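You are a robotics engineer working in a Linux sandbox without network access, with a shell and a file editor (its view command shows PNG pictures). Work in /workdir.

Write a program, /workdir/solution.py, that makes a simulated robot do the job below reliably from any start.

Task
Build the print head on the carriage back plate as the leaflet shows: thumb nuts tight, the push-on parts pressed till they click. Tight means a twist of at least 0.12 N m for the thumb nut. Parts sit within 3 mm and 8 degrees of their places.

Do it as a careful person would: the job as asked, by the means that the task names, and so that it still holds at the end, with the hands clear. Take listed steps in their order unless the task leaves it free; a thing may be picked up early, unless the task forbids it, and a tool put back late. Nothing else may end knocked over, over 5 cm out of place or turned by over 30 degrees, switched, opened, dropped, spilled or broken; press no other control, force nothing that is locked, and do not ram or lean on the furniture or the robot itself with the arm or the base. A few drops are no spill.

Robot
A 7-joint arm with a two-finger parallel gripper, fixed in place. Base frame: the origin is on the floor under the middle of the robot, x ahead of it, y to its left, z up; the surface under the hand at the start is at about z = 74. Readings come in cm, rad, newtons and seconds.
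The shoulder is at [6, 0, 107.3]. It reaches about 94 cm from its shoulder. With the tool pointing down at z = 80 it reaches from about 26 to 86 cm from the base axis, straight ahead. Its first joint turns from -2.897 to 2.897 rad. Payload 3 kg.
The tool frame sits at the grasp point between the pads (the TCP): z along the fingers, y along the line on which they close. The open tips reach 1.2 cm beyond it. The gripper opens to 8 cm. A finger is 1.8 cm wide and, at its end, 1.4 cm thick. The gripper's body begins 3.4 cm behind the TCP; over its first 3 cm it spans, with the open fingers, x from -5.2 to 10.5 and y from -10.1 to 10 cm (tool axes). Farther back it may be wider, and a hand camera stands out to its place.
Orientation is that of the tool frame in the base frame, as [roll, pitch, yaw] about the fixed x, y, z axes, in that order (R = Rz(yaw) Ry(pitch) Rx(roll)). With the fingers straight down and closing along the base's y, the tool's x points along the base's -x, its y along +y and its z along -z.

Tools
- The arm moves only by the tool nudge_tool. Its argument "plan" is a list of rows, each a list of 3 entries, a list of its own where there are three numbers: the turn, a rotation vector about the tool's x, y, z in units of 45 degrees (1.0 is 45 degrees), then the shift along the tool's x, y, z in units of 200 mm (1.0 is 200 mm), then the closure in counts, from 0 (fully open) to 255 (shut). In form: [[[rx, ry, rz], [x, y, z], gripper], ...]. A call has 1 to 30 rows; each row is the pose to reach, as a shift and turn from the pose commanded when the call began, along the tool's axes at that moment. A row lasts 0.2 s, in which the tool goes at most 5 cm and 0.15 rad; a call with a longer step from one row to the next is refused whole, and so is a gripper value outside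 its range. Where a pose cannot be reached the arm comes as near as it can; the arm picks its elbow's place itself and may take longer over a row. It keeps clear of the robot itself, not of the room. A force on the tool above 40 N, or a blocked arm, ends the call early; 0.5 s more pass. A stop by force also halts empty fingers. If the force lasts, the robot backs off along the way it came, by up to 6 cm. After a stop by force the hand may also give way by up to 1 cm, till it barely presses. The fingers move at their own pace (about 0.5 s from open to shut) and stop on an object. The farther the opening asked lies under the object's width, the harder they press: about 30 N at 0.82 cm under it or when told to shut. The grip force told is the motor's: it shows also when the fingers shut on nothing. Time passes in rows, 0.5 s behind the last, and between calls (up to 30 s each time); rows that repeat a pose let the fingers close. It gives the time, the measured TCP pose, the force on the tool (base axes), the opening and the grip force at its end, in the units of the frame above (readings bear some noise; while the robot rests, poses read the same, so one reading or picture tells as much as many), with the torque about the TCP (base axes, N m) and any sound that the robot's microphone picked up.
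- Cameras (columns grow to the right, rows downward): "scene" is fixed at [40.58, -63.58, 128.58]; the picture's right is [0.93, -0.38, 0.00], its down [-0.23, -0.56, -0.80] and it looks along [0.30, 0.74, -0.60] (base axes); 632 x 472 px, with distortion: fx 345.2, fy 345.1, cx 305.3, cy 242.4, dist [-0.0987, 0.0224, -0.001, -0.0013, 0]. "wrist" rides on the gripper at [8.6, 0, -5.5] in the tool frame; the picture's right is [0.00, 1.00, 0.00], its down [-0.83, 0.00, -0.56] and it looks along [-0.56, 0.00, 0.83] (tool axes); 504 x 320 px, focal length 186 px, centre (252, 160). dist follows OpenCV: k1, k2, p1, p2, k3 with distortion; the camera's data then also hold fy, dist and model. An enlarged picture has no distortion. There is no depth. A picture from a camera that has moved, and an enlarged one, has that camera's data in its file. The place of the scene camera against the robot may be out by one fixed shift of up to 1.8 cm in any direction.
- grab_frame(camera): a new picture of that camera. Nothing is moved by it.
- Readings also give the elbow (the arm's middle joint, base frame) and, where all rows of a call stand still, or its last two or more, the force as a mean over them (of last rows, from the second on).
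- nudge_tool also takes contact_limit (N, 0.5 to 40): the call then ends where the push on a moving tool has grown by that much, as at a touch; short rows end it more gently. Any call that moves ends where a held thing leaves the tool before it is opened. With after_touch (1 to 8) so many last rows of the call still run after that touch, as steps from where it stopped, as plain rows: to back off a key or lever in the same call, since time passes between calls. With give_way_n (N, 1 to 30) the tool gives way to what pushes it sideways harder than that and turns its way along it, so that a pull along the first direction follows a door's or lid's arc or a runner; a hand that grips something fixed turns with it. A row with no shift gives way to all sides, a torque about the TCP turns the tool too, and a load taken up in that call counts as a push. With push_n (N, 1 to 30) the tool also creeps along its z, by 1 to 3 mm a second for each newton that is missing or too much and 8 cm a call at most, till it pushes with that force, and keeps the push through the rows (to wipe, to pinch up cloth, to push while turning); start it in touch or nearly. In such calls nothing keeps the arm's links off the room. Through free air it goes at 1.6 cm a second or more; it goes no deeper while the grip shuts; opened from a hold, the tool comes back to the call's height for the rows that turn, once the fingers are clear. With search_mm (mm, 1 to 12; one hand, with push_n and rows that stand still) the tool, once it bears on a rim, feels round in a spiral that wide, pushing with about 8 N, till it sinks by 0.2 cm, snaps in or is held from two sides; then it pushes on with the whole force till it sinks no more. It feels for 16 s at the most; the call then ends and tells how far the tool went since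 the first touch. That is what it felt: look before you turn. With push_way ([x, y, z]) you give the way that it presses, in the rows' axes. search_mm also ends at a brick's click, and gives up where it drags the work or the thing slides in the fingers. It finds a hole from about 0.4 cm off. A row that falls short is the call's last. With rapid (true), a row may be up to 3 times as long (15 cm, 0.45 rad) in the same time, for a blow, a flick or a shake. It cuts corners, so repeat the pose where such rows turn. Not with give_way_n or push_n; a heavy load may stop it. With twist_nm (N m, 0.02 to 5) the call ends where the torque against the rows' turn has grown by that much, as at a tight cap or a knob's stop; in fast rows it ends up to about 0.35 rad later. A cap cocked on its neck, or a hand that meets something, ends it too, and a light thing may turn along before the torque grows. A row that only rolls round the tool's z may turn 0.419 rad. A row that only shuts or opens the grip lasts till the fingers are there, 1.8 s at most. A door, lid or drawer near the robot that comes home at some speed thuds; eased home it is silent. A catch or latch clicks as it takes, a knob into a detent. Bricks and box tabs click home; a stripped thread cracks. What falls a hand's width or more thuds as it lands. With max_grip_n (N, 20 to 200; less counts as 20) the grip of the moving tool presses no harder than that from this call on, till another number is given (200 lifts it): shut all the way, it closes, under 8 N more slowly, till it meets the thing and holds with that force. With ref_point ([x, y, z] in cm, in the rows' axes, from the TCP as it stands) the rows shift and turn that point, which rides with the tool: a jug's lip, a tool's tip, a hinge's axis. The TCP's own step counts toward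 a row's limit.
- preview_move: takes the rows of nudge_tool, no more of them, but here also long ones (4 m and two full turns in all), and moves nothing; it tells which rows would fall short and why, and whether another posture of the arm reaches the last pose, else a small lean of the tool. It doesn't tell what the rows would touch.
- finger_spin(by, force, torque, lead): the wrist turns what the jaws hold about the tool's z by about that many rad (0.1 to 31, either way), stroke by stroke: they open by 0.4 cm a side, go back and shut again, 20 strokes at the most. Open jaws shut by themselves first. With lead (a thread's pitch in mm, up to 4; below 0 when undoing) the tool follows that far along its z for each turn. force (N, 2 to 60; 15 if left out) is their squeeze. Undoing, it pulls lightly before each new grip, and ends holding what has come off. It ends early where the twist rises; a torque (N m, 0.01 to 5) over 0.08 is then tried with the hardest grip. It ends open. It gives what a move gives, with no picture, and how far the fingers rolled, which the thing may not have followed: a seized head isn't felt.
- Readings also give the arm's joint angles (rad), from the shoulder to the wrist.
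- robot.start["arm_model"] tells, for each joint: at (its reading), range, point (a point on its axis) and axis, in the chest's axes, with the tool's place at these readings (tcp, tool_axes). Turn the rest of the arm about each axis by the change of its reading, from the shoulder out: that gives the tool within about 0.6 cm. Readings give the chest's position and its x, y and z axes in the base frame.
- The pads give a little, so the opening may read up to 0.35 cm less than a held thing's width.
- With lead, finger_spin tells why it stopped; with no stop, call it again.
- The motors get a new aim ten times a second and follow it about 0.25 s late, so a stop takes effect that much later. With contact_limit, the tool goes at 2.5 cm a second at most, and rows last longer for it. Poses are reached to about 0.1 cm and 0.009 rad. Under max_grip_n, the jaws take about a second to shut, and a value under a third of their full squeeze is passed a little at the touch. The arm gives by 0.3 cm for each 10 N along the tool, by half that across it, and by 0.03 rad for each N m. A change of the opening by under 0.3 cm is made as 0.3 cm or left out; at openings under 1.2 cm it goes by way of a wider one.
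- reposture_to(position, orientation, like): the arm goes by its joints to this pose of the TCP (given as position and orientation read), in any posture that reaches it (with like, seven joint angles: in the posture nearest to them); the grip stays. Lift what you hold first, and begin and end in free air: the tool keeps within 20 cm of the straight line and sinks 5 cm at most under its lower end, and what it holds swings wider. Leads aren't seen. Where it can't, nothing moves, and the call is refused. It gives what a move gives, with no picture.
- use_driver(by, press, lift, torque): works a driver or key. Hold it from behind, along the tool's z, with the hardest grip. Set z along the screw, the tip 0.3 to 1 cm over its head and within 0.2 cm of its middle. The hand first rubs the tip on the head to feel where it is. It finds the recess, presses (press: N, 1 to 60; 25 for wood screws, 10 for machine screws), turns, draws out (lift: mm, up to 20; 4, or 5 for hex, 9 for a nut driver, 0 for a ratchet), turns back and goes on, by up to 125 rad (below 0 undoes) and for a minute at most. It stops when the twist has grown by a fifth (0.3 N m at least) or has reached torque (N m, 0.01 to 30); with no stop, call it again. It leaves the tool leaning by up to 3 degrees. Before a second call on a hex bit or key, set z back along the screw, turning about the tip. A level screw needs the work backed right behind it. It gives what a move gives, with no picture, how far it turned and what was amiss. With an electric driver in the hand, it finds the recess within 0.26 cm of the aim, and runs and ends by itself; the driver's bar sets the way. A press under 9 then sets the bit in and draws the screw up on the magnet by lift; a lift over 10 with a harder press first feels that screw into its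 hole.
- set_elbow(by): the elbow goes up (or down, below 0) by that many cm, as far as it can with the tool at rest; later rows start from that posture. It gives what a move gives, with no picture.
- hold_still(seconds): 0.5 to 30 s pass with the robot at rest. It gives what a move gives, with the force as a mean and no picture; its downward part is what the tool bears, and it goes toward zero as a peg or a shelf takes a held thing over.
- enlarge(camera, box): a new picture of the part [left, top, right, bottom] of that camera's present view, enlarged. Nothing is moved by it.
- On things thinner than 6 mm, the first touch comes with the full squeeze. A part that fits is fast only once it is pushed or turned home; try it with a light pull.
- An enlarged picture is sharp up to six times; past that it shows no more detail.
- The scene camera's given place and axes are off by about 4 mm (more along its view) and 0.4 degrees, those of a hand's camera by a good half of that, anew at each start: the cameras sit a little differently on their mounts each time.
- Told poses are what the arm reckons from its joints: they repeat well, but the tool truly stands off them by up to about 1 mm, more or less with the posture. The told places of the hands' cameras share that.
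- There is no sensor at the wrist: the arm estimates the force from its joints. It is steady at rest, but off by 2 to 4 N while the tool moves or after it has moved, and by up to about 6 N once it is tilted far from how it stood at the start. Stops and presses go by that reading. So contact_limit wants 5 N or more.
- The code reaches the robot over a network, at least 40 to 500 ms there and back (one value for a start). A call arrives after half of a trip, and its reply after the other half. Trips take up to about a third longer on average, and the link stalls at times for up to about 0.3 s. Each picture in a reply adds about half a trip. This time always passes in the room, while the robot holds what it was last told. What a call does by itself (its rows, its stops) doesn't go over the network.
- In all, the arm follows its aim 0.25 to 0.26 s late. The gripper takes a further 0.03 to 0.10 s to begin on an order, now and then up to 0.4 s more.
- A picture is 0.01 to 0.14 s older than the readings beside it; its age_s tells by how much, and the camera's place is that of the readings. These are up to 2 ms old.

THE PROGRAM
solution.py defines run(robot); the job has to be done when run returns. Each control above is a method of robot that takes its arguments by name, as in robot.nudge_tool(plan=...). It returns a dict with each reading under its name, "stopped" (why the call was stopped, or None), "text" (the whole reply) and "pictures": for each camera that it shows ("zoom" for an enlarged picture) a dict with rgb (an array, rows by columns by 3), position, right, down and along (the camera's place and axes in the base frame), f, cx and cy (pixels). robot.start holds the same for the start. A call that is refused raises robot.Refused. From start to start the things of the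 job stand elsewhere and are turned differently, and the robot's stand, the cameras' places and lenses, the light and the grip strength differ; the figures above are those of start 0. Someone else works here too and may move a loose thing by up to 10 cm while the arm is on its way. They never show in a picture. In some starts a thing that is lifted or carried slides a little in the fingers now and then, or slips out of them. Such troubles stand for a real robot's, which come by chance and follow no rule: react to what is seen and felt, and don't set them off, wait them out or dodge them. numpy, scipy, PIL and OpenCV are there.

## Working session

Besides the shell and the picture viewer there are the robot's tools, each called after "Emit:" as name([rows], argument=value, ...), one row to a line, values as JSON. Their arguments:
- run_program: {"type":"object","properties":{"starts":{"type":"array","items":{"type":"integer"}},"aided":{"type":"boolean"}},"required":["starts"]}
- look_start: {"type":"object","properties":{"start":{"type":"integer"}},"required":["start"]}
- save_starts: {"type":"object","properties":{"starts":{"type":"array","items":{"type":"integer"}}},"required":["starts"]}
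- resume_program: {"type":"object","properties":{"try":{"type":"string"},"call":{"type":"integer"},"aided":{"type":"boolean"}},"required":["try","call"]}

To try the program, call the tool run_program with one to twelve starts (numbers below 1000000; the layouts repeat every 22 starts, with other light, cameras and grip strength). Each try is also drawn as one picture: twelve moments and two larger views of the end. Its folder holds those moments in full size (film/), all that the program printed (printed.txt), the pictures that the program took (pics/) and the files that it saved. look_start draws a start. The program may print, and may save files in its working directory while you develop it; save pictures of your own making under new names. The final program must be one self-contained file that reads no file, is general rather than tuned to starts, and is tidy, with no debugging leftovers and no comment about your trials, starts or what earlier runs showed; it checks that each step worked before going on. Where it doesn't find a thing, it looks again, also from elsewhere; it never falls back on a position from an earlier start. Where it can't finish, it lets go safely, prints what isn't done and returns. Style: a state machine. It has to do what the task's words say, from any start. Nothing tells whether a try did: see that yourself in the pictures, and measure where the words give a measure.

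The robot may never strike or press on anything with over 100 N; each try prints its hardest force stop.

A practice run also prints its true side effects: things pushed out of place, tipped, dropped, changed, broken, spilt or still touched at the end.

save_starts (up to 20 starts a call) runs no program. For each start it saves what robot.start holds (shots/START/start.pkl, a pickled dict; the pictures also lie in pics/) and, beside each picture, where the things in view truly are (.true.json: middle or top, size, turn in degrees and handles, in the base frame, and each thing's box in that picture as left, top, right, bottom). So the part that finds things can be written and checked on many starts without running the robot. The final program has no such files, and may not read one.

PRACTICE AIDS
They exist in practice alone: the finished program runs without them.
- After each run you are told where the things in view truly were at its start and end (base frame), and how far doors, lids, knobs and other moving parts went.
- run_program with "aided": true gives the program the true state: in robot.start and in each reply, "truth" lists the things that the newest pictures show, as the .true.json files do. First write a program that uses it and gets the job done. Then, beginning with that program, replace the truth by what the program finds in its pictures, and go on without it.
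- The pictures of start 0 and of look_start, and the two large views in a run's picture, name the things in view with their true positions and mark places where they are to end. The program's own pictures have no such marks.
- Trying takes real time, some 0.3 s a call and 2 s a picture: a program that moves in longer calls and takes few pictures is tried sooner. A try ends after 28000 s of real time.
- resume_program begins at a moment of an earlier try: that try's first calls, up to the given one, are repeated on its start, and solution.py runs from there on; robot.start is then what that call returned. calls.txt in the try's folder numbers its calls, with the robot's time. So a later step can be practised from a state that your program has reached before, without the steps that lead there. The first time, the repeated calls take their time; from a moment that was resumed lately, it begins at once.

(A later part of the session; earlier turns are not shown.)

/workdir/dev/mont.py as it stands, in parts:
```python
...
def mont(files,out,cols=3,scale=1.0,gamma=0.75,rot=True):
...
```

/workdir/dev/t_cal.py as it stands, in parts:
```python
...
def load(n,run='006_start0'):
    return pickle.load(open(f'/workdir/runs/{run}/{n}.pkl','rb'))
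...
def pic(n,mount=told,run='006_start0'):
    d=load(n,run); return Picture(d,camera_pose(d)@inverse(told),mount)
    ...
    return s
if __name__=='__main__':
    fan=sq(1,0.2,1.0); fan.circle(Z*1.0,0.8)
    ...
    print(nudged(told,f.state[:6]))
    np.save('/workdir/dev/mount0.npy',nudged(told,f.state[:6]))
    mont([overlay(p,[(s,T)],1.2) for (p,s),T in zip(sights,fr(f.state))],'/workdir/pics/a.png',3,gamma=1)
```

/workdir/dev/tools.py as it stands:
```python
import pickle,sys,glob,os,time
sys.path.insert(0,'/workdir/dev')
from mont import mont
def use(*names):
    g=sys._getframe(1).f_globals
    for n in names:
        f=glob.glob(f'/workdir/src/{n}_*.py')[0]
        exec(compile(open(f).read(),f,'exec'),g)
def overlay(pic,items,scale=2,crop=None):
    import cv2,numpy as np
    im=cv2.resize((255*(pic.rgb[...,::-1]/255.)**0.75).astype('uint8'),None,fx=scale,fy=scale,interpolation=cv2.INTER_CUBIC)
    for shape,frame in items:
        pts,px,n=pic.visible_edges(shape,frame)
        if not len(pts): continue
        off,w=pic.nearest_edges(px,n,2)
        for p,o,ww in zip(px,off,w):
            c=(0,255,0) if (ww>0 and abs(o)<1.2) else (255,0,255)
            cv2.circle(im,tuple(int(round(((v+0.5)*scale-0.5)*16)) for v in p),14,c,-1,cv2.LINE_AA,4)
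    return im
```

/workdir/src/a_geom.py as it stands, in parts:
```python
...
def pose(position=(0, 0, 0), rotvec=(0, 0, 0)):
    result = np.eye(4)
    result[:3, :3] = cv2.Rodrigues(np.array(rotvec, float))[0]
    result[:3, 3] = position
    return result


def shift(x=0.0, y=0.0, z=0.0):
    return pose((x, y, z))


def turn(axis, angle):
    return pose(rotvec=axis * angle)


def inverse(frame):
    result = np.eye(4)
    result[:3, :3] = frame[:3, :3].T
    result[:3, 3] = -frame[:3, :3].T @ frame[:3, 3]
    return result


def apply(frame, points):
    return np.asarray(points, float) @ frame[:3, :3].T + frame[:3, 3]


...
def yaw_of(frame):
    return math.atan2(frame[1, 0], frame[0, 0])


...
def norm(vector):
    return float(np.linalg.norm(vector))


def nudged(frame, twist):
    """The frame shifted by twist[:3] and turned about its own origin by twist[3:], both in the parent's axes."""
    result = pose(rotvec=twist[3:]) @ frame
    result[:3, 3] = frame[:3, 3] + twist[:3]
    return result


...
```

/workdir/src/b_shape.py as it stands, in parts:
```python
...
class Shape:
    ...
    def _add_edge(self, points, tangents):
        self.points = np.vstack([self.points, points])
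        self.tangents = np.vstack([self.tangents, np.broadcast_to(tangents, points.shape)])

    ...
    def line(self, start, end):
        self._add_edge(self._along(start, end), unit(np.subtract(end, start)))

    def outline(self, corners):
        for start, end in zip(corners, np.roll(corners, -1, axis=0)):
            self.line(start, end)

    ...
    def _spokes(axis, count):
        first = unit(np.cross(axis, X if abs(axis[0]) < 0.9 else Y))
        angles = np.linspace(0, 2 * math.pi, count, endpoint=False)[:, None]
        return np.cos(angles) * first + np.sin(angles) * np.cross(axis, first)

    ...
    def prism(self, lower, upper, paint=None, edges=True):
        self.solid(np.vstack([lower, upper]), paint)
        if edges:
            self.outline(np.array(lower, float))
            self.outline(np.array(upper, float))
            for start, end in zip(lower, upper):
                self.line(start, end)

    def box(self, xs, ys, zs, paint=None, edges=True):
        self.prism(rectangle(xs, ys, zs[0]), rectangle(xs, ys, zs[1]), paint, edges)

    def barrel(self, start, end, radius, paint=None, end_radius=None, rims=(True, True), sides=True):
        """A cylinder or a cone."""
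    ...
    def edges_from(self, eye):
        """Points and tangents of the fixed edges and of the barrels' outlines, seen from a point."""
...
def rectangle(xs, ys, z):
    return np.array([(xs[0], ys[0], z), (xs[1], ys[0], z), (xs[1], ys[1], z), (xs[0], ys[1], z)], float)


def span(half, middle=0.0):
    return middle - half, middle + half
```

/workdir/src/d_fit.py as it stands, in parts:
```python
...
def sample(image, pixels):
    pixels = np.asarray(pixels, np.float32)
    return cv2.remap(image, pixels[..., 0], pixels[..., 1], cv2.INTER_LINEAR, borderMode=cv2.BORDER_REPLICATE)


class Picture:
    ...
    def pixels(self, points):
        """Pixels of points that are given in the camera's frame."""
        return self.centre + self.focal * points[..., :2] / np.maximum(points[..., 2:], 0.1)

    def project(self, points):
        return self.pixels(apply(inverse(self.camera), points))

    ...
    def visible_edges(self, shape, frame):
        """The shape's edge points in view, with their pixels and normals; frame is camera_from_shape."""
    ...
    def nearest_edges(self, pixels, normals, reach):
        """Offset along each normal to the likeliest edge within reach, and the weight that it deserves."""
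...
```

View /workdir/pics/a.png

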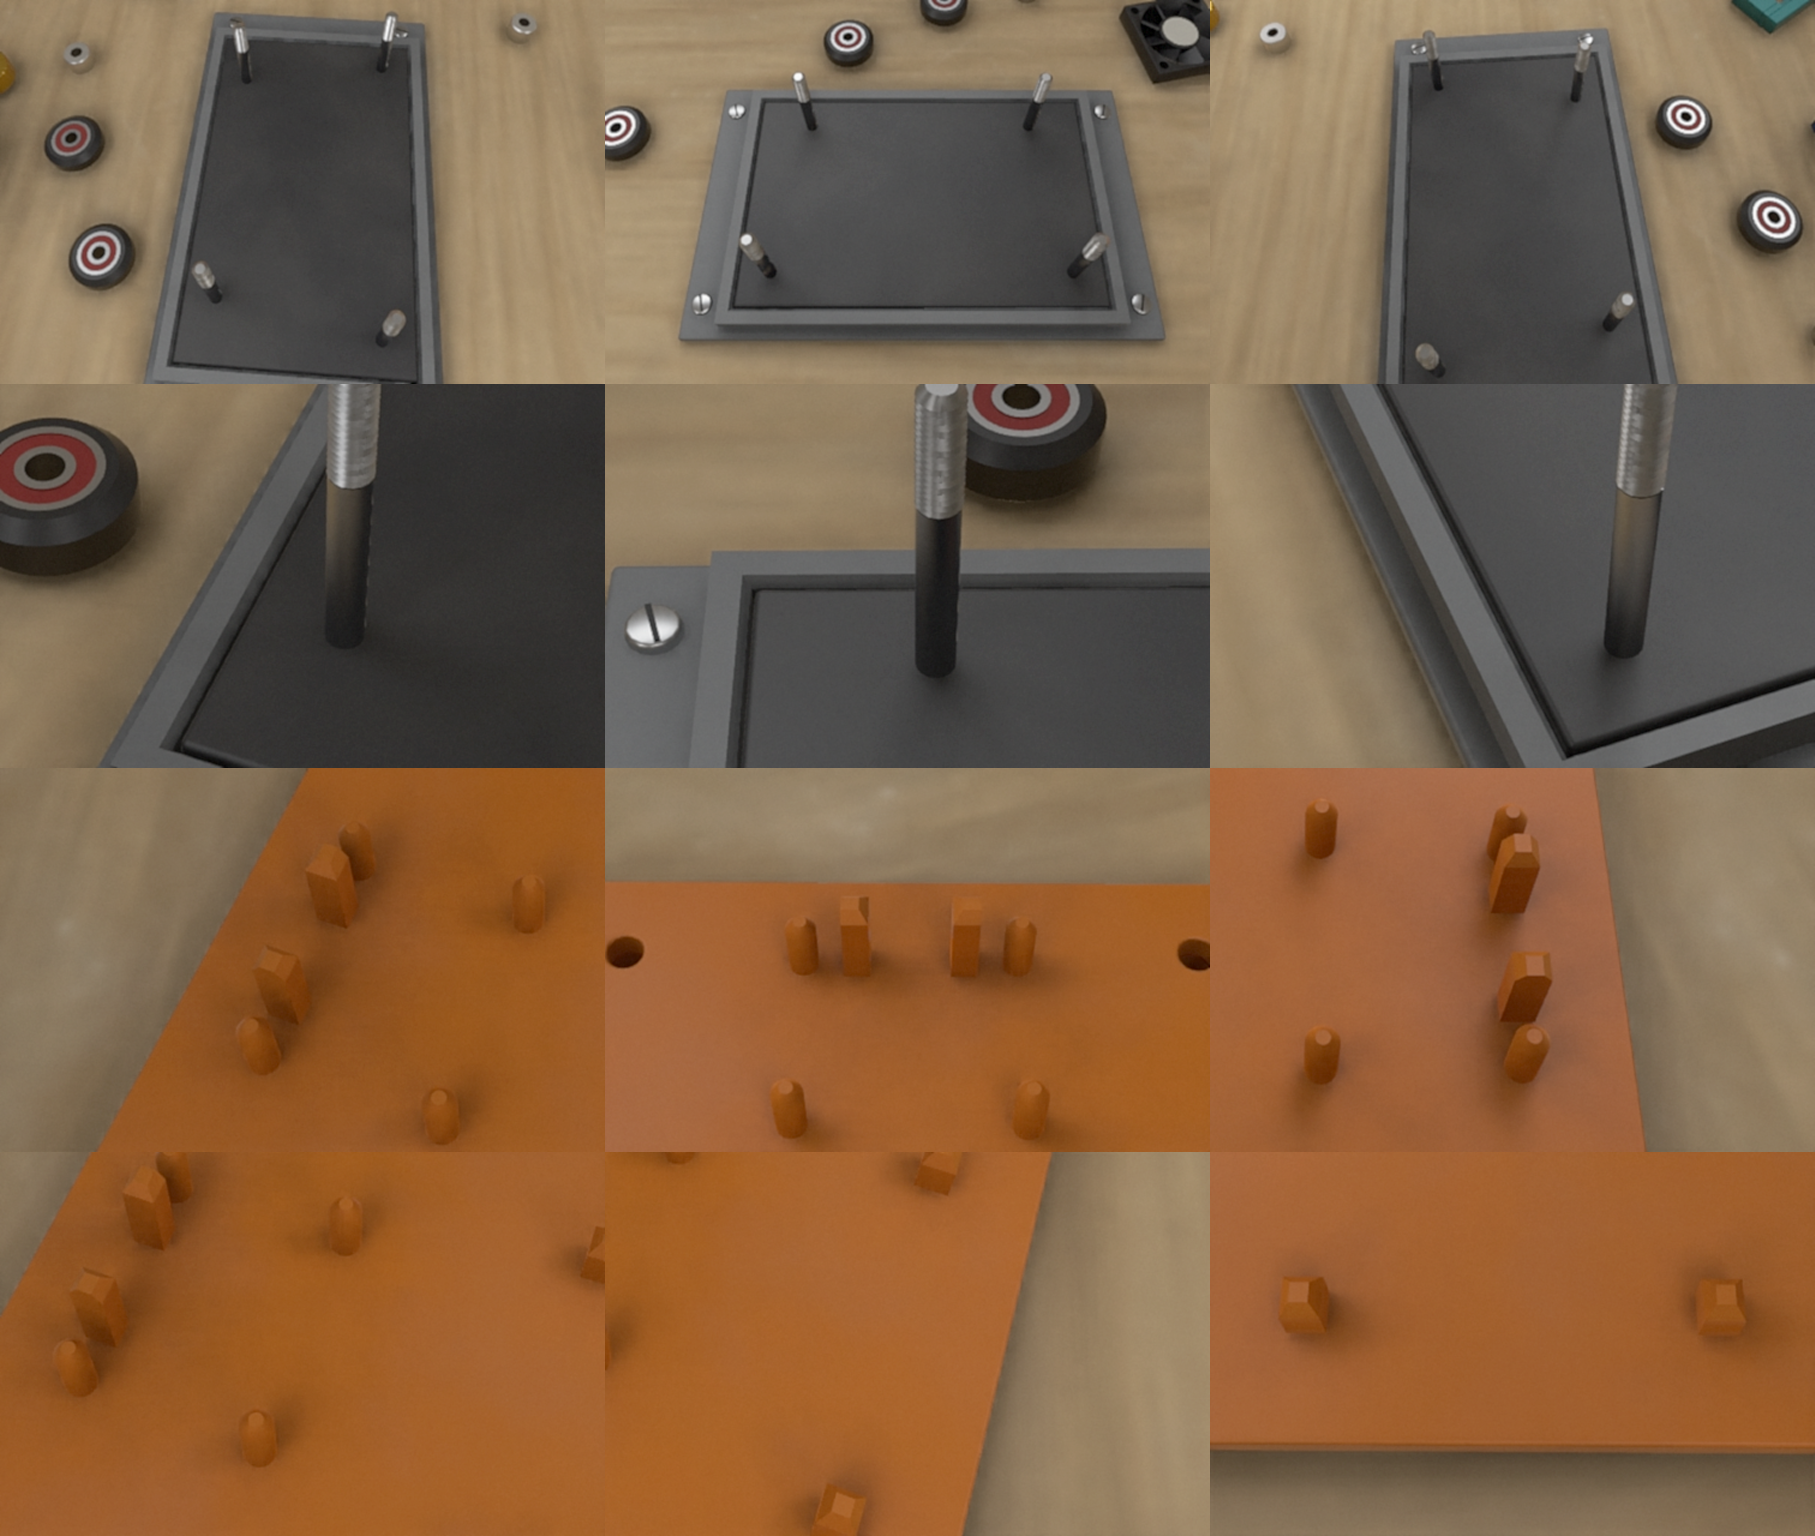

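View /workdir/pics/b.png

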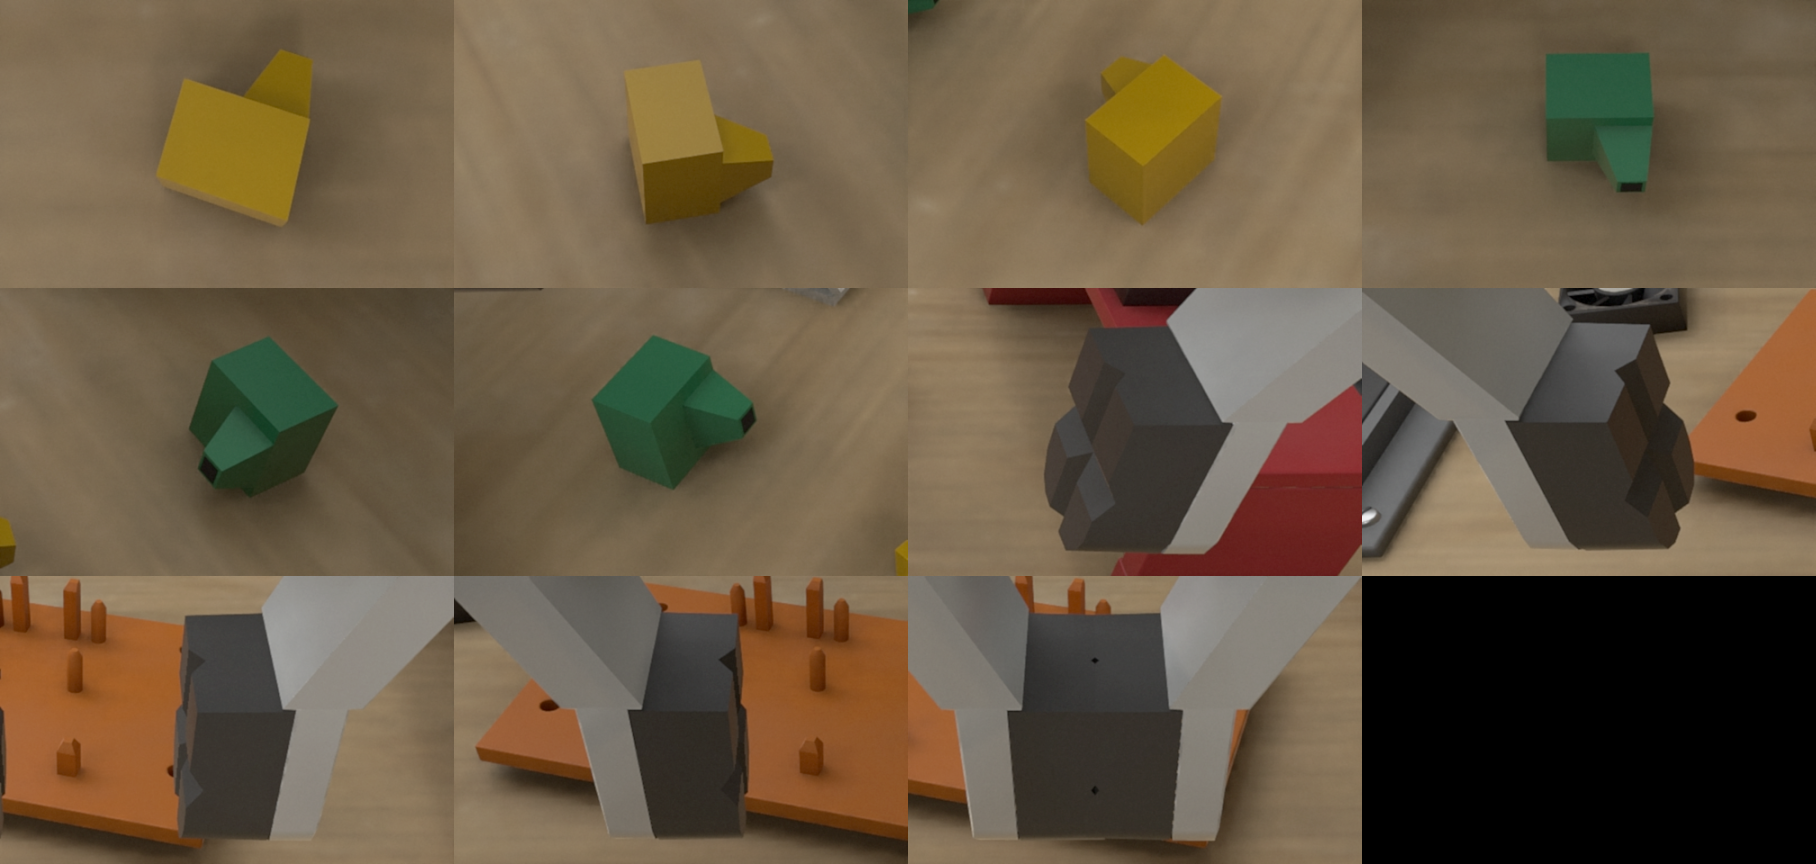

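```bash
cd /workdir; cat > dev/t_ortho.py <<'E'
from t_cal import *
M=np.load('/workdir/dev/mount0.npy')
def ortho(p,frame,xs,ys,res,step=1.0):
    gx,gy=np.meshgrid(np.arange(xs[0],xs[1],res),np.arange(ys[1],ys[0],-res))
    im=sample(p.rgb,p.project(apply(frame,np.stack([gx,gy,0*gx],-1))))[...,::-1]
    im=np.ascontiguousarray((255*(im/255.)**0.7).astype('uint8')); g=im.copy()
    for x in np.arange(math.ceil(xs[0]/step)*step,xs[1],step):
        u=int(round((x-xs[0])/res)); cv2.line(g,(u,0),(u,9999),(255,255,255) if abs(x)>1e-6 else (255,0,0),1); cv2.putText(im,f'{x:g}',(u+2,12),0,.4,(0,0,0)); cv2.putText(g,f'{x:g}',(u+2,12),0,.4,(0,0,0))
    for y in np.arange(math.ceil(ys[0]/step)*step,ys[1],step):
        v=int(round((ys[1]-y)/res)); cv2.line(g,(0,v),(9999,v),(255,255,255) if abs(y)>1e-6 else (255,0,0),1); cv2.putText(im,f'{y:g}',(2,v-2),0,.4,(0,0,0)); cv2.putText(g,f'{y:g}',(2,v-2),0,.4,(0,0,0))
    return cv2.addWeighted(im,.6,g,.4,0)
def F(x,y,z,d): return pose((x,y,z),Z*math.radians(d))
if __name__=='__main__':
    r7='007_start0'
    ims=[ortho(pic('plate1',M,r7),F(61.55,-7.85,74.6,-106),(-9,9),(-6,6),.02),
     ortho(pic('jig2',M,r7),F(60.5,16.5,74.7,-90),(-10,10),(-6.5,6.5),.0222),
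     ortho(pic('hot0',M),F(76.75,2.05,75.1,-21+90),(-4.5,4.5),(-3,3),.01,.5),
     ortho(pic('clamp2',M),F(75.45,26.75,75.0,32),(-3,3),(-2,2),.00667,.5),
     ortho(pic('yel0',M,r7),F(76.05,-10.55,76.2,-17),(-3,3),(-2,2),.00667,.5),
     ortho(pic('guard1',M),F(40.665,18.2,74.77,-84),(-3,3),(-2,2),.00667,.5)]
    mont(ims,'/workdir/pics/a.png',2,gamma=1,rot=False)
E
cd dev; python3 t_ortho.py
```

```text
(no output)
```

View /workdir/pics/a.png

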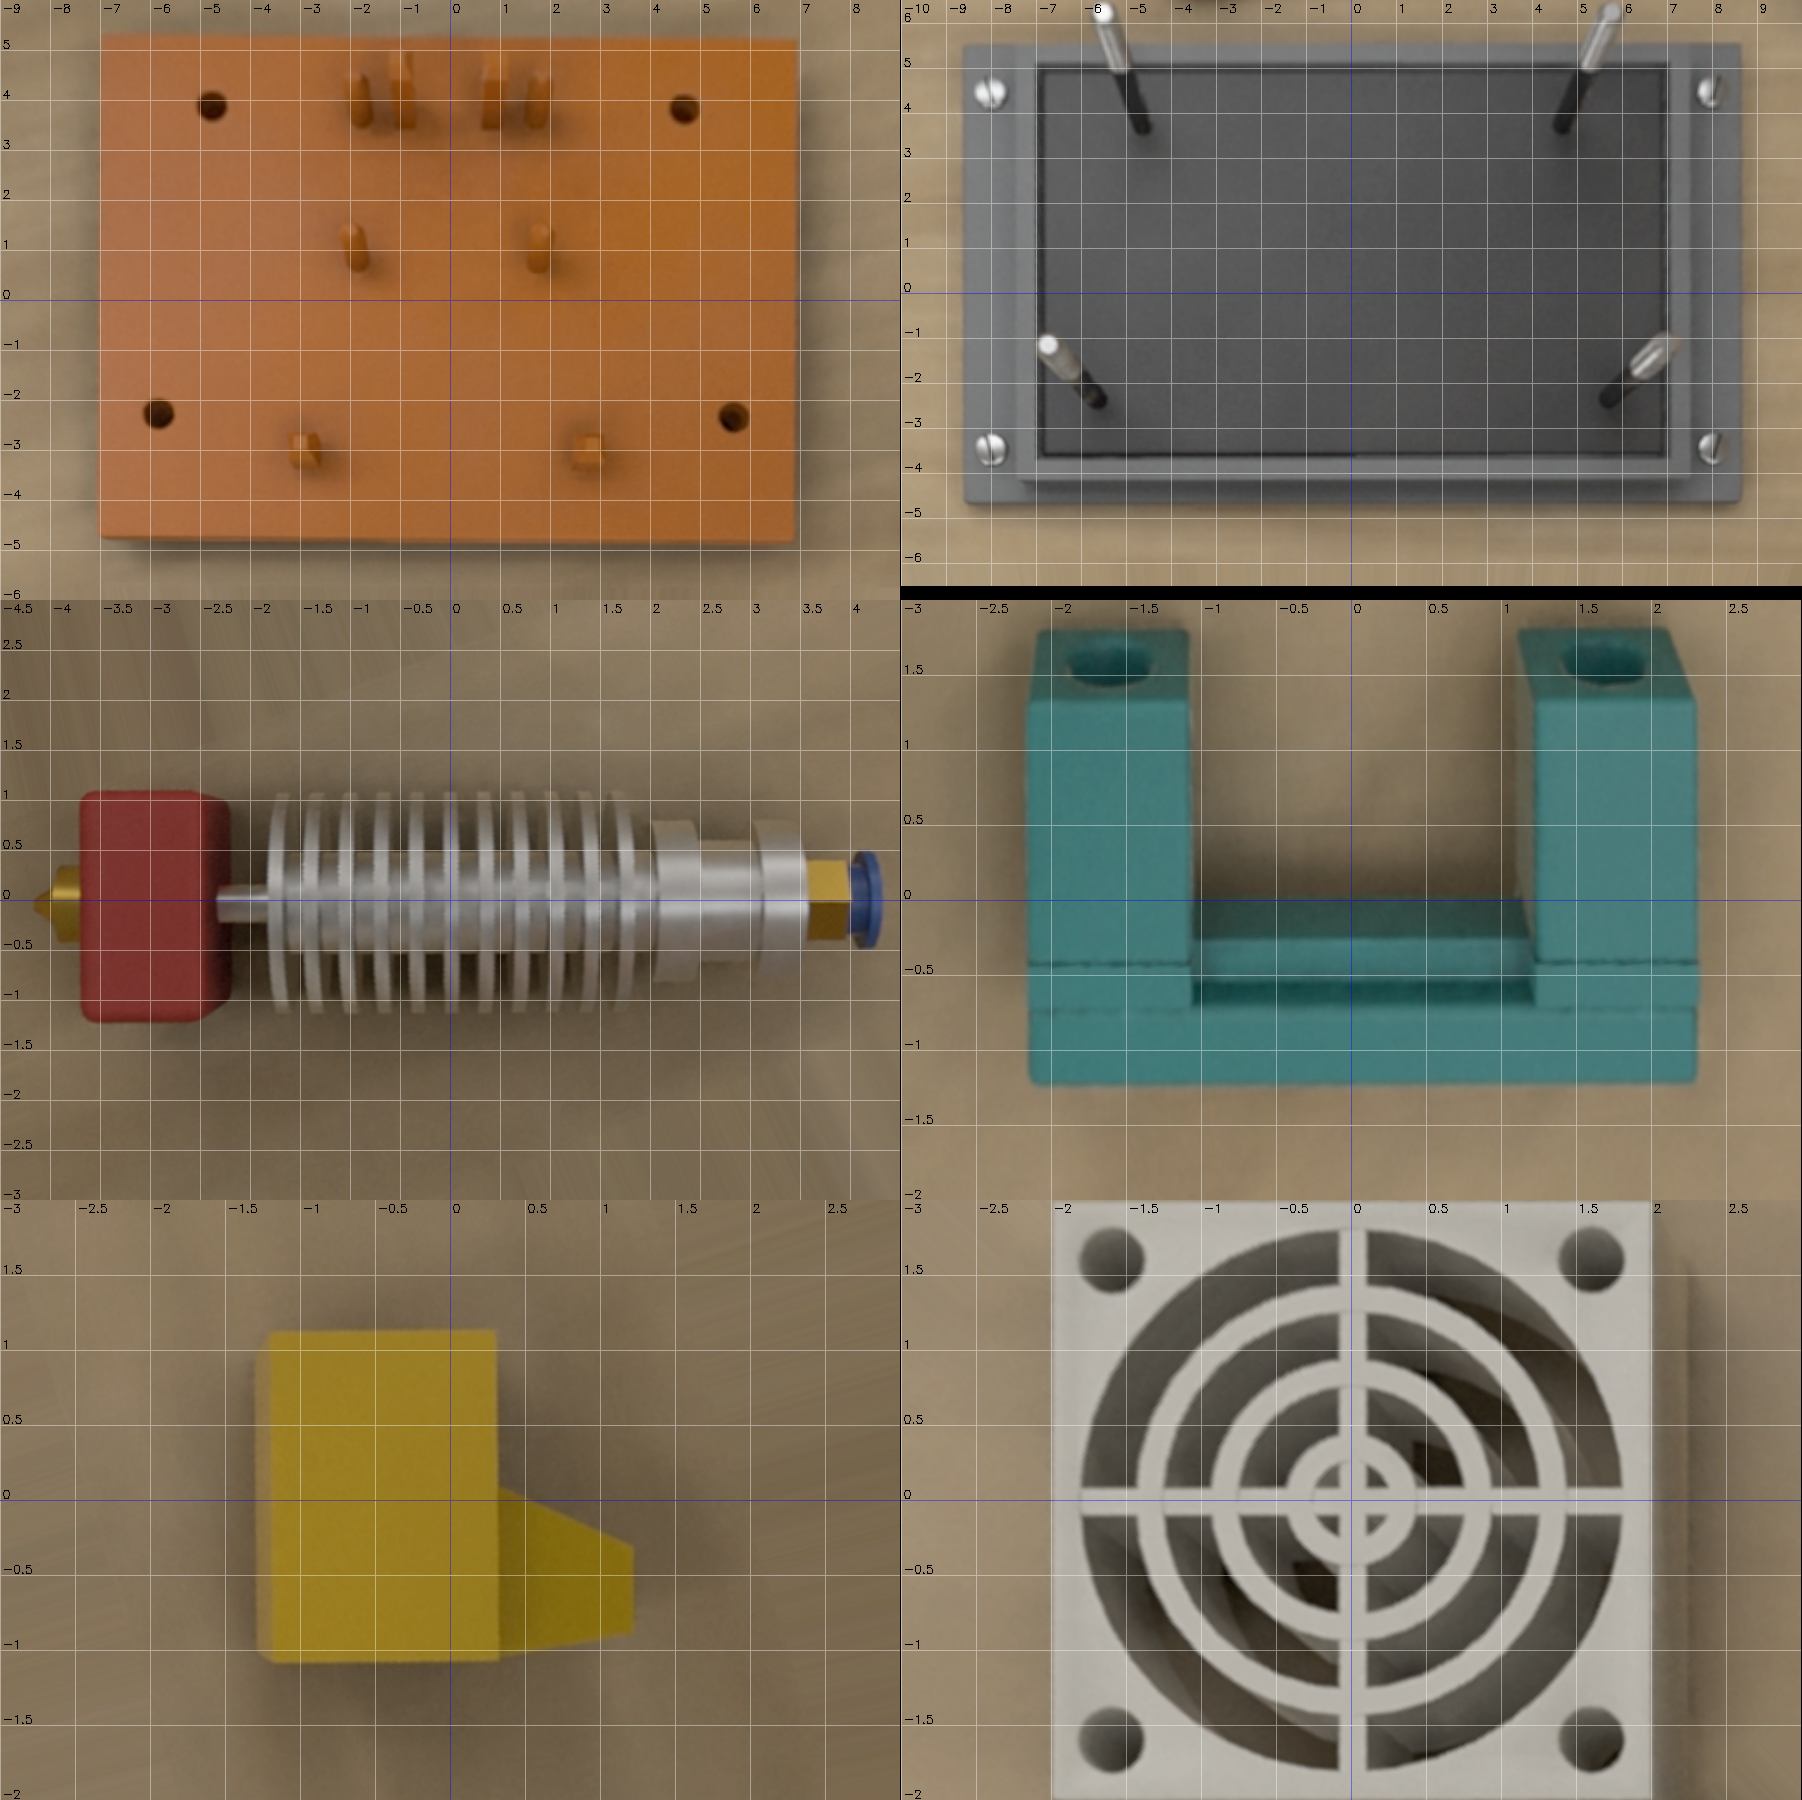

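```bash
cd /workdir; cat > dev/t_dims.py <<'E'
from t_ortho import *
COUNTS=None;CI=0
def _along(self,start,end):
    global CI
    c=max(2,round(norm(np.subtract(end,start))/self.spacing))
    if COUNTS is not None:
        if CI<len(COUNTS): c=COUNTS[CI]
        else: COUNTS.append(c)
        CI+=1
    return np.linspace(start,end,c+2)[1:-1]
Shape._along=_along
def circle(self,centre,radius,axis=Z):
    global CI
    c=max(20,round(2*math.pi*radius/self.spacing))
    if COUNTS is not None:
        if CI<len(COUNTS): c=COUNTS[CI]
        else: COUNTS.append(c)
        CI+=1
    sp=self._spokes(axis,c); self._add_edge(centre+radius*sp,np.cross(axis,sp))
Shape.circle=circle
class NS(dict):
    __getattr__=dict.__getitem__
def measure(build,par,pics,frame,groups=None,free=(.2,.2,.03,0.002,0.002,.05),reaches=(10,8,6,4,3,2,2),sig=.15,scale=1.2,vs=.03):
    global COUNTS,CI
    names=[k for k in par if not k.startswith('_')]; n=len(names)
    groups=groups or list(range(len(pics))); ng=max(groups)+1
    s0=np.r_[[sig]*n,[max(v,1e-6) for v in free],[vs]*(3*ng)]; x=np.zeros(len(s0))
    def mk(x): return build(NS({**{k.lstrip('_'):v for k,v in par.items()},**{k:par[k]+x[i] for i,k in enumerate(names)}}))
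    def frs(x): return [inverse(shift(*x[n+6+3*g:n+9+3*g])@p.camera)@nudged(frame,x[n:n+6]) for p,g in zip(pics,groups)]
    def allpts(x):
        global CI
        CI=0; s=mk(x); return s,[s.edges_from(inverse(T)[:3,3])[0] for T in frs(x)]
    for reach in reaches:
        COUNTS=[]; s,P=allpts(x); keepC=COUNTS; COUNTS=None; ms=[]
        for p,T,Q in zip(pics,frs(x),P):
            pts,px,nr=p.visible_edges(s,T)
            from scipy.spatial import cKDTree
            dd,idx=cKDTree(Q).query(pts)
            off,w=p.nearest_edges(px,nr,reach); ms.append((idx,nr,(px*nr).sum(1)+off,w*(dd<1e-6)))
        COUNTS=keepC
        def res(x):
            _,P=allpts(x); return np.concatenate([(p.pixels(apply(T,Q[i]))*nr).sum(1)-g for p,T,Q,(i,nr,g,w) in zip(pics,frs(x),P,ms)])
        r=res(x); J=np.stack([res(x+d)-r for d in np.eye(len(x))*1e-4],1)/1e-4; w0=np.concatenate([m[3] for m in ms]); st=0*x
        for sc in(.7,.5,.35,.3):
            w=w0/(1+((r+J@st)/(sc*reach))**2)**2; N=J.T@(J*w[:,None])+np.diag(s0**-2); st=-np.linalg.solve(N,J.T@(w*r)+x/s0**2)
        x=x+st
    COUNTS=None; sd=np.sqrt(np.diag(np.linalg.inv(N)))
    print(' '.join(f'{k}={par[k]+x[i]:.3f}'+('?' if sd[i]>.025 else '') for i,k in enumerate(names)))
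    Fr=nudged(frame,x[n:n+6]); print('  frame',Fr[:3,3].round(3),round(math.degrees(yaw_of(Fr)),2),x[n+3:n+5].round(4),'view shifts',np.abs(x[n+6:]).max().round(3))
    s=mk(x); return [overlay(p,[(s,T)],scale) for p,T in zip(pics,frs(x))]
r7='007_start0'
def plate(p):
    s=Shape(.2); s.box(span(p.w),span(p.d),(p.z0,p.z1))
    s.spacing=.07
    for g in(-1,1):
        s.circle(np.array([g*p.ax,p.ay,p.z1]),p.hr); s.circle(np.array([g*p.bx,p.by,p.z1]),p.hr)
        for x,y,h in((p.cx,p.cy,p.ch),(p.sx,p.sy,p.sh)):
            s.barrel((g*x,y,p.z1),(g*x,y,p.z1+h-p.pt),p.pr,rims=(True,False)); s.barrel((g*x,y,p.z1+h-p.pt),(g*x,y,p.z1+h),p.pr,end_radius=p.ptr,rims=(False,True))
        s.box(span(p.dr,g*p.dx),span(p.dr,p.dy),(p.z1,p.z1+p.dh-p.dt)); s.prism(rectangle(span(p.dr,g*p.dx),span(p.dr,p.dy),p.z1+p.dh-p.dt),rectangle(span(p.dtr,g*p.dx),span(p.dtr,p.dy),p.z1+p.dh))
        s.box((g*p.f0,g*p.f1),span(p.fd,p.fy),(p.z1,p.z1+p.fh-p.ft)); s.prism(rectangle((g*p.f0,g*p.f1),span(p.fd,p.fy),p.z1+p.fh-p.ft),rectangle((g*p.f2,g*p.f1),span(p.fd2,p.fy),p.z1+p.fh))
    return s
def jig(p):
    s=Shape(.25); s.box(span(p.w,p.jx),span(p.d,p.jy),(0,p.h0))
    s.outline(rectangle(span(p.ow,p.jx),span(p.od,p.jy),p.h1)); s.outline(rectangle(span(p.iw,p.jx),span(p.id,p.jy),p.h1))
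    s.spacing=.08
    for g in(-1,1):
        for x,y in((p.ax,p.ay),(p.bx,p.by)):
            s.barrel((g*x,y,p.z1),(g*x,y,p.zt),p.r0,rims=(True,False)); s.barrel((g*x,y,p.zt),(g*x,y,p.top-p.ch),p.r,rims=(True,False)); s.barrel((g*x,y,p.top-p.ch),(g*x,y,p.top),p.r,end_radius=p.rt,rims=(False,True))
        for h in(-1,1): s.circle(np.array([g*p.sx+p.jx,p.jy+h*p.sy,p.sz]),p.sr)
    return s
if __name__=='__main__' and sys.argv[1]=='plate':
    ims=measure(plate,dict(_w=6.8,d=4.9,z0=.6,z1=1.0,ax=4.6,ay=3.55,bx=5.6,by=-2.45,hr=.29,cx=1.72,cy=3.4,ch=1.2,sx=1.75,sy=.55,sh=1.2,pt=.25,pr=.25,ptr=.11,dr=.3,dx=2.75,dy=-3.25,dh=1.0,dt=.3,dtr=.13,f0=.65,f1=1.05,f2=.8,fd=.26,fd2=.13,fy=3.4,fh=1.8,ft=.3),
       [pic(f'{n}{k}',M,r7) for n in('plate','peg0','peg2') for k in range(3)]+[pic('plate1',M),pic('plate2',M)],F(61.55,-7.8,74,-106.4),[0,1,2]*3+[3,4],free=(.2,.2,0,.002,.002,.05),reaches=(12,10,8,8,6,6,4,3,2,2))
    mont(ims[:9],'/workdir/pics/a.png',3,gamma=1)
if __name__=='__main__' and sys.argv[1]=='jig':
    ims=measure(jig,dict(w=8.8,d=5.2,jx=0,jy=.72,h0=.3,ow=7.4,od=4.8,iw=6.9,id=4.3,h1=.9,_ax=4.6,_ay=3.55,bx=5.6,by=-2.45,z1=.6,zt=3.1,r0=.24,r=.25,top=4.7,ch=.2,rt=.17,sx=8.1,sy=4.0,sz=.45,sr=.35),
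       [pic(f'jig{k}',M,r7) for k in range(5)]+[pic(f'stud{j}{k}',M,r7) for j in(0,1) for k in range(3)]+[pic('jig1',M)],F(60.6,16.5,74,-90),free=(.2,.2,0,.002,.002,.05),reaches=(14,12,10,8,8,6,6,4,3,2,2),sig=.3)
    mont(ims,'/workdir/pics/b.png',4,gamma=1,scale=.8)
E
cd dev; time python3 t_dims.py plate; python3 t_dims.py jig
```

```text
w=8.806 d=4.730 jx=0.002 jy=0.549 h0=0.281 ow=7.366 od=4.776 iw=6.938 id=4.330 h1=1.027 bx=5.601 by=-2.462 z1=0.982 zt=3.554 r0=0.234 r=0.252 top=5.031 ch=0.140? rt=0.155 sx=8.105 sy=3.979 sz=0.486 sr=0.320
  frame [60.561 16.476 74.   ] -89.92 [-0.0004  0.0011] view shifts 0.028Traceback (most recent call last):
  File "/workdir/dev/t_dims.py", line 72, in <module>
    ims=measure(plate,dict(_w=6.8,d=4.9,z0=.6,z1=1.0,ax=4.6,ay=3.55,bx=5.6,by=-2.45,hr=.29,cx=1.72,cy=3.4,ch=1.2,sx=1.75,sy=.55,sh=1.2,pt=.25,pr=.25,ptr=.11,dr=.3,dx=2.75,dy=-3.25,dh=1.0,dt=.3,dtr=.13,f0=.65,f1=1.05,f2=.8,fd=.26,fd2=.13,fy=3.4,fh=1.8,ft=.3),
       [pic(f'{n}{k}',M,r7) for n in('plate','peg0','peg2') for k in range(3)]+[pic('plate1',M),pic('plate2',M)],F(61.55,-7.8,74,-106.4),[0,1,2]*3+[3,4],free=(.2,.2,0,.002,.002,.05),reaches=(12,10,8,8,6,6,4,3,2,2))
  File "/workdir/dev/t_dims.py", line 43, in measure
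    r=res(x); J=np.stack([res(x+d)-r for d in np.eye(len(x))*1e-4],1)/1e-4; w0=np.concatenate([m[3] for m in ms]); st=0*x
                          ~~~^^^^^
  File "/workdir/dev/t_dims.py", line 42, in res
    _,P=allpts(x); return np.concatenate([(p.pixels(apply(T,Q[i]))*nr).sum(1)-g for p,T,Q,(i,nr,g,w) in zip(pics,frs(x),P,ms)])
                                                            ~^^^
IndexError: index 1572 is out of bounds for axis 0 with size 1572

real	0m8.792s
user	0m9.328s
sys	0m0.161s
```

View /workdir/pics/b.png

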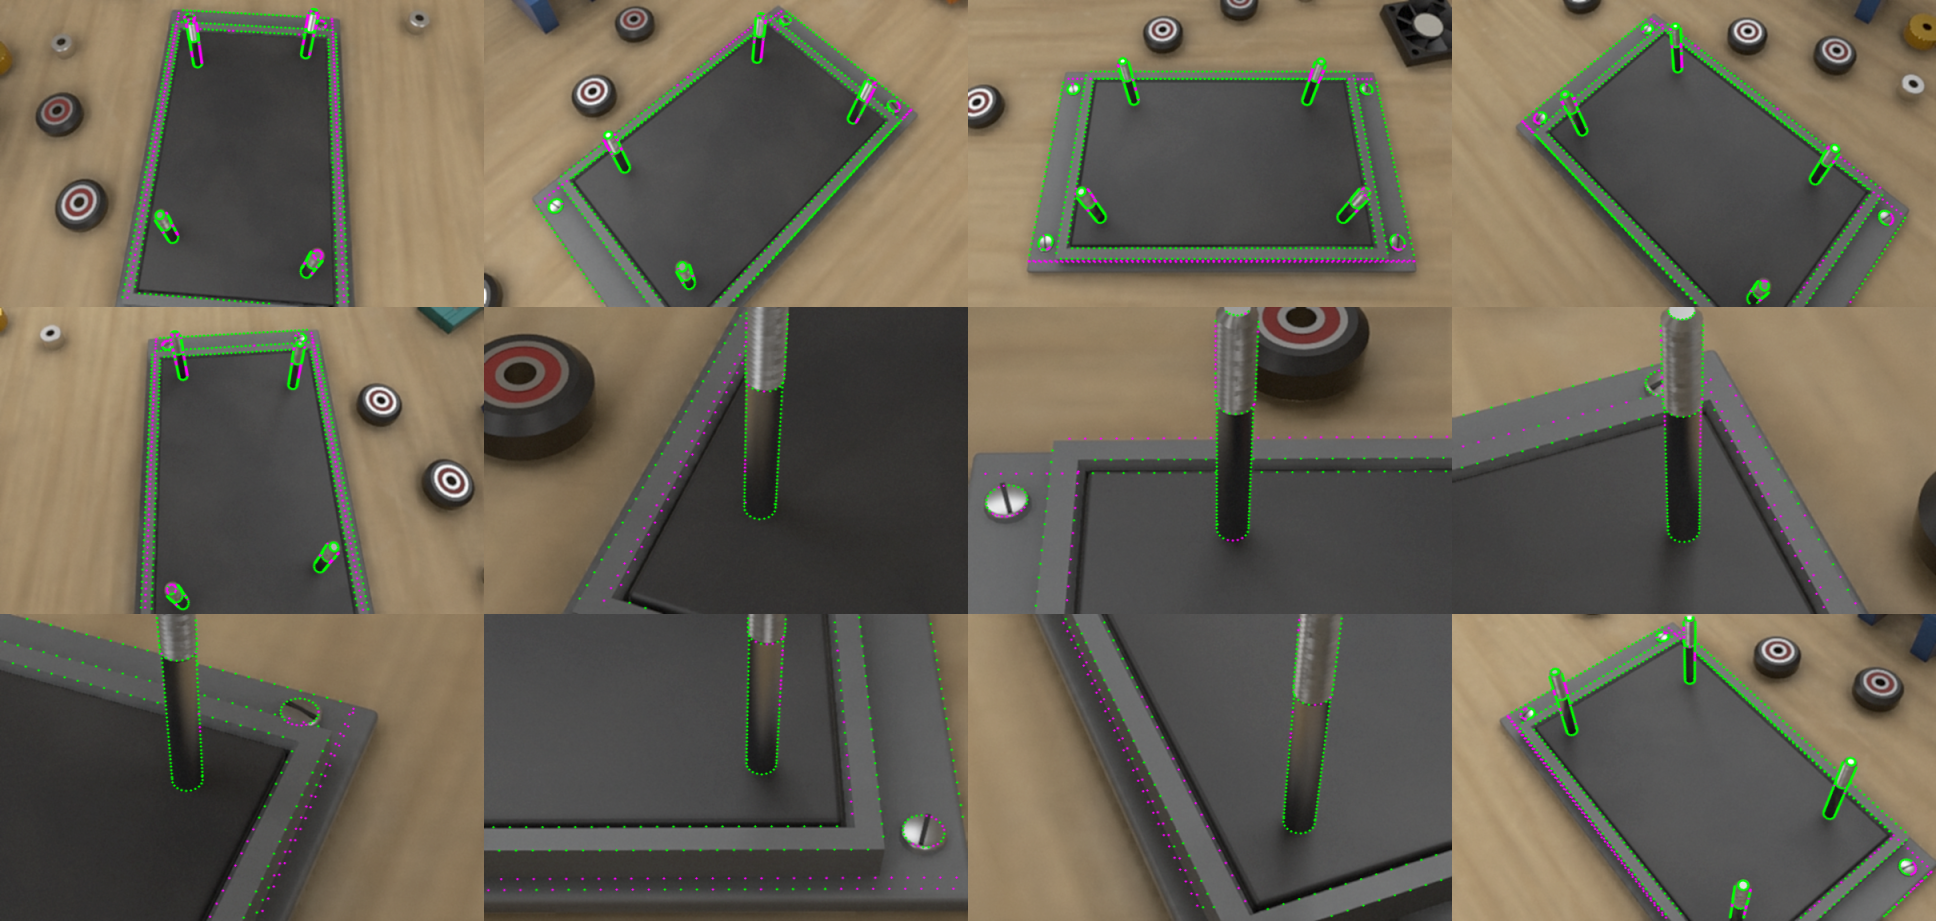

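```bash
cd /workdir; python3 - <<'E'
s=open('dev/t_dims.py').read()
s=s.replace("end_radius=p.ptr,rims=(False,True))","end_radius=p.ptr,rims=(False,True),sides=False)").replace("end_radius=p.rt,rims=(False,True))","end_radius=p.rt,rims=(False,True),sides=False)")
s=s.replace("s.outline(rectangle(span(p.ow,p.jx),span(p.od,p.jy),p.h1));","s.box(span(p.ow,p.jx),span(p.od,p.jy),(p.h0,p.z1-.05),edges=False); s.outline(rectangle(span(p.ow,p.jx),span(p.od,p.jy),p.h1));")
s=s.replace("w=8.8,d=5.2,jx=0,jy=.72,h0=.3,ow=7.4,od=4.8,iw=6.9,id=4.3,h1=.9,","w=8.8,d=5.2,jx=0,jy=.55,h0=.3,ow=7.37,od=4.77,iw=6.87,id=4.27,h1=1.05,").replace("z1=.6,zt=3.1,r0=.24,r=.25,top=4.7","z1=.9,zt=3.5,r0=.24,r=.25,top=5.0").replace("F(60.6,16.5,74,-90),free=(.2,.2,0,.002,.002,.05),reaches=(14,12,10,8,8,6,6,4,3,2,2)","F(60.56,16.48,74,-89.92),free=(.2,.2,0,.002,.002,.05),reaches=(6,6,4,3,2,2)")
s+='''
def hot(p):
    s=Shape(.08); z=p.z
    s.box(span(p.bw),(p.b0,p.b1),(0,p.bh))
    for k in range(11):
        y=p.f0+k*p.fp; s.barrel((0,y,z),(0,y+p.ft,z),p.fr,sides=False)
    s.barrel((0,p.c0,z),(0,p.c1,z),p.cr); s.barrel((0,p.c1,z),(0,p.c2,z),p.nr,rims=(False,False)); s.barrel((0,p.c2,z),(0,p.c3,z),p.cr)
    s.barrel((0,p.e0,z),(0,p.e1,z),p.er,sides=False)
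    s.barrel((0,p.n0,z),(0,p.b0,z),p.nzr,rims=(True,False))
    return s
def clamp(p):
    s=Shape(.08)
    for g in(-1,1):
        s.box((g*p.i,g*p.w),span(p.t),(0,p.s1)); s.circle(np.array([g*p.hx,0,0]),p.hr)
    s.box(span(p.w),span(p.t),(p.s1,p.h)); s.box(span(p.i),span(p.rt),(p.s0,p.s1))
    return s
def duct(g):
  def f(p):
    s=Shape(.07); s.box(span(p.w),span(p.d),(0,p.h))
    s.prism([(g*p.w,y,z) for y,z in((p.y0,p.z0),(p.y1,p.z0),(p.y1,p.z1),(p.y0,p.z1))],[(g*p.tip,y,z) for y,z in((p.y2,p.z2),(p.y3,p.z2),(p.y3,p.z3),(p.y2,p.z3))])
    return s
  return f
def shroud(p):
    s=Shape(.1); s.box(span(p.w),span(p.d),(p.z0,p.z1)); s.circle(np.array([0,p.oy,p.z1]),p.r)
    for g in(-1,1):
        s.box((g*p.i,g*p.w),span(p.d),(0,p.z0))
        for h in(-1,1):
            s.barrel((g*p.px,h*p.py,p.z1),(g*p.px,h*p.py,p.top-.2),p.pr,rims=(True,False)); s.circle(np.array([g*p.px,h*p.py,p.top]),p.pt)
    return s
def wheel(p):
    s=Shape(.07); s.barrel((0,0,p.a),(0,0,p.b),p.R); s.barrel((0,0,p.b),(0,0,p.h),p.R,end_radius=p.rt,rims=(False,True),sides=False)
    for r in(p.r0,p.r1,p.r2,p.r3): s.circle(Z*p.h,r)
    return s
def tube(p):
    s=Shape(.07); s.barrel((0,0,0),(0,0,p.h),p.R); s.circle(Z*p.h,p.r); return s
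def fan(p):
    s=Shape(.1); s.box(span(p.w),span(p.w),(0,p.h)); s.circle(Z*p.sz,p.sr); s.circle(Z*p.h,p.o)
    for x in(-1,1):
        for y in(-1,1): s.circle(np.array([x*p.a,y*p.a,p.h]),p.hr)
    return s
def guard(p):
    s=Shape(.1); s.box(span(p.w),span(p.w),(0,p.h))
    for r in(p.r0,p.r1,p.r2,p.r3,p.r4): s.circle(Z*p.h,r)
    for x in(-1,1):
        for y in(-1,1): s.circle(np.array([x*p.a,y*p.a,p.h]),p.hr)
    return s
if __name__=='__main__' and sys.argv[1]=='rest':
    P=lambda n,r='006_start0':[pic(f'{n}{k}',M,r) for k in range(3)]
    fr=(.2,.2,0,.002,.002,.05); ims=[]
    ims+=measure(hot,dict(z=1.1,bw=1.1,b0=-3.6,b1=-2.35,bh=2.2,f0=-1.75,fp=.34,ft=.11,fr=1.1,c0=2.05,c1=2.45,_c2=3.05,c3=3.45,cr=.8,nr=.6,e0=4.05,e1=4.2,er=.5,n0=-3.9,nzr=.38),P('hot'),F(76.75,2.03,74,-21),free=fr,reaches=(6,5,4,3,2,2),sig=.08)
    ims+=measure(clamp,dict(i=1.15,w=2.25,t=.5,s0=1.75,s1=2.05,h=2.56,rt=.25,hx=1.68,hr=.3),P('clamp'),F(75.45,26.75,74.5,32)@shift(.08,1.33)@turn(X,math.pi/2),free=fr)
    D=dict(w=.75,d=1.1,h=2.2,y0=-1.1,y1=.15,z0=.3,z1=1.9,tip=1.8,y2=-.95,y3=-.3,z2=.8,z3=1.3)
    ims+=measure(duct(1),D,P('yel',r7),F(76.05,-10.55,74,-17)@shift(-.45,.03),free=fr,reaches=(14,12,10,8,6,4,3,2,2))
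    ims+=measure(shroud,dict(w=2.25,d=2.0,z0=2.7,z1=3.0,oy=0,r=1.2,i=1.2,px=1.6,py=1.6,top=4.55,pr=.16,pt=.08),P('shroud'),F(76.55,17.35,74,-87),free=fr,reaches=(14,12,10,8,6,4,3,2,2))
    mont(ims,'/workdir/pics/b.png',3,gamma=1); ims=[]
    ims+=measure(wheel,dict(a=.22,b=.78,h=1.0,R=1.2,rt=.97,r0=.26,r1=.4,r2=.66,r3=.8),P('wheel'),F(64,29.41,74,0),free=fr)
    ims+=measure(tube,dict(h=1.0,R=.6,r=.26),P('spacer'),F(50.24,25.6,74,0),free=fr)
    ims+=measure(tube,dict(h=1.3,R=1.0,r=.27),P('nut'),F(61.01,35.71,74,0),free=fr)
    ims+=measure(fan,dict(w=2,h=1.0,sz=1.0,sr=.8,o=1.8,a=1.6,hr=.2),P('fan'),F(69.14,4.11,74,12.2),free=fr)
    ims+=measure(guard,dict(w=2,h=.8,r0=.75,r1=.93,r2=1.25,r3=1.43,r4=1.8,a=1.6,hr=.2),P('guard'),F(40.665,18.2,74,-84),free=fr)
    mont(ims,'/workdir/pics/c.png',3,gamma=1)
'''
open('dev/t_dims.py','w').write(s)
E
cd dev; python3 t_dims.py plate & python3 t_dims.py jig; wait; python3 t_dims.py rest
```

```text
w=8.810 d=5.205 jx=0.003 jy=0.544 h0=0.265 ow=7.371 od=4.781 iw=6.944 id=4.330 h1=1.005 bx=5.602 by=-2.470 z1=0.953 zt=3.545 r0=0.234 r=0.253 top=5.020 ch=0.200? rt=0.155 sx=8.131 sy=4.012 sz=0.436 sr=0.344
  frame [60.572 16.477 74.   ] -89.9 [-0.0003  0.0006] view shifts 0.044
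d=4.899 z0=0.575 z1=1.035 ax=4.605 ay=3.514 bx=5.610 by=-2.503 hr=0.289 cx=1.702 cy=3.314 ch=1.208 sx=1.754 sy=0.507 sh=1.203 pt=0.250? pr=0.234 ptr=0.097 dr=0.263 dx=2.708 dy=-3.304 dh=0.964 dt=0.266 dtr=0.125 f0=0.641 f1=1.057 f2=0.777 fd=0.250 fd2=0.114 fy=3.312 fh=1.716 ft=0.206
  frame [61.623 -7.799 74.   ] -106.37 [0.0006 0.0007] view shifts 0.024
z=1.038 bw=1.075 b0=-3.559 b1=-2.273 bh=2.059 f0=-1.666 fp=0.331 ft=0.140 fr=1.097 c0=2.048 c1=2.457 c3=3.466 cr=0.800 nr=0.604 e0=4.156 e1=4.259 er=0.486 n0=-3.854 nzr=0.364
  frame [76.759  2.014 74.   ] -20.59 [-0.0005  0.0005] view shifts 0.031
i=1.155 w=2.238 t=0.466 s0=1.746 s1=2.028 h=2.580 rt=0.222 hx=1.698 hr=0.275
  frame [74.823 27.884 74.5  ] 32.19 [-0.0007  0.0007] view shifts 0.014
w=0.752 d=1.100 h=2.184 y0=-1.099 y1=0.095 z0=0.386? z1=1.785 tip=1.794 y2=-0.947 y3=-0.351 z2=0.795 z3=1.380
  frame [ 75.638 -10.39   74.   ] -16.43 [0.0006 0.0018] view shifts 0.029
w=2.250 d=1.985 z0=2.892 z1=2.894 oy=0.009 r=1.195 i=1.259 px=1.599 py=1.599 top=4.557 pr=0.161 pt=0.068
  frame [76.645 17.408 74.   ] -87.21 [-0.0021  0.0018] view shifts 0.067
a=0.199? b=0.762? h=0.996? R=1.197 rt=0.971 r0=0.264 r1=0.408 r2=0.668 r3=0.796
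  frame [63.992 29.416 74.   ] -0.0 [-0.0002 -0.0001] view shifts 0.007
h=0.913 R=0.602 r=0.270
  frame [50.242 25.615 74.   ] 0.0 [-0.0001  0.0001] view shifts 0.043
h=1.304 R=0.974 r=0.277
  frame [61.038 35.738 74.   ] 0.01 [-0.0013  0.0009] view shifts 0.032
w=1.996 h=0.951 sz=0.952 sr=0.809 o=1.847 a=1.604 hr=0.219
  frame [69.145  4.123 74.   ] 12.22 [-0.0017  0.001 ] view shifts 0.04
w=1.996 h=0.803 r0=0.754 r1=0.940 r2=1.255 r3=1.437 r4=1.806 a=1.600 hr=0.214
  frame [40.657 18.199 74.   ] -83.97 [-0.0007  0.0015] view shifts 0.022
```

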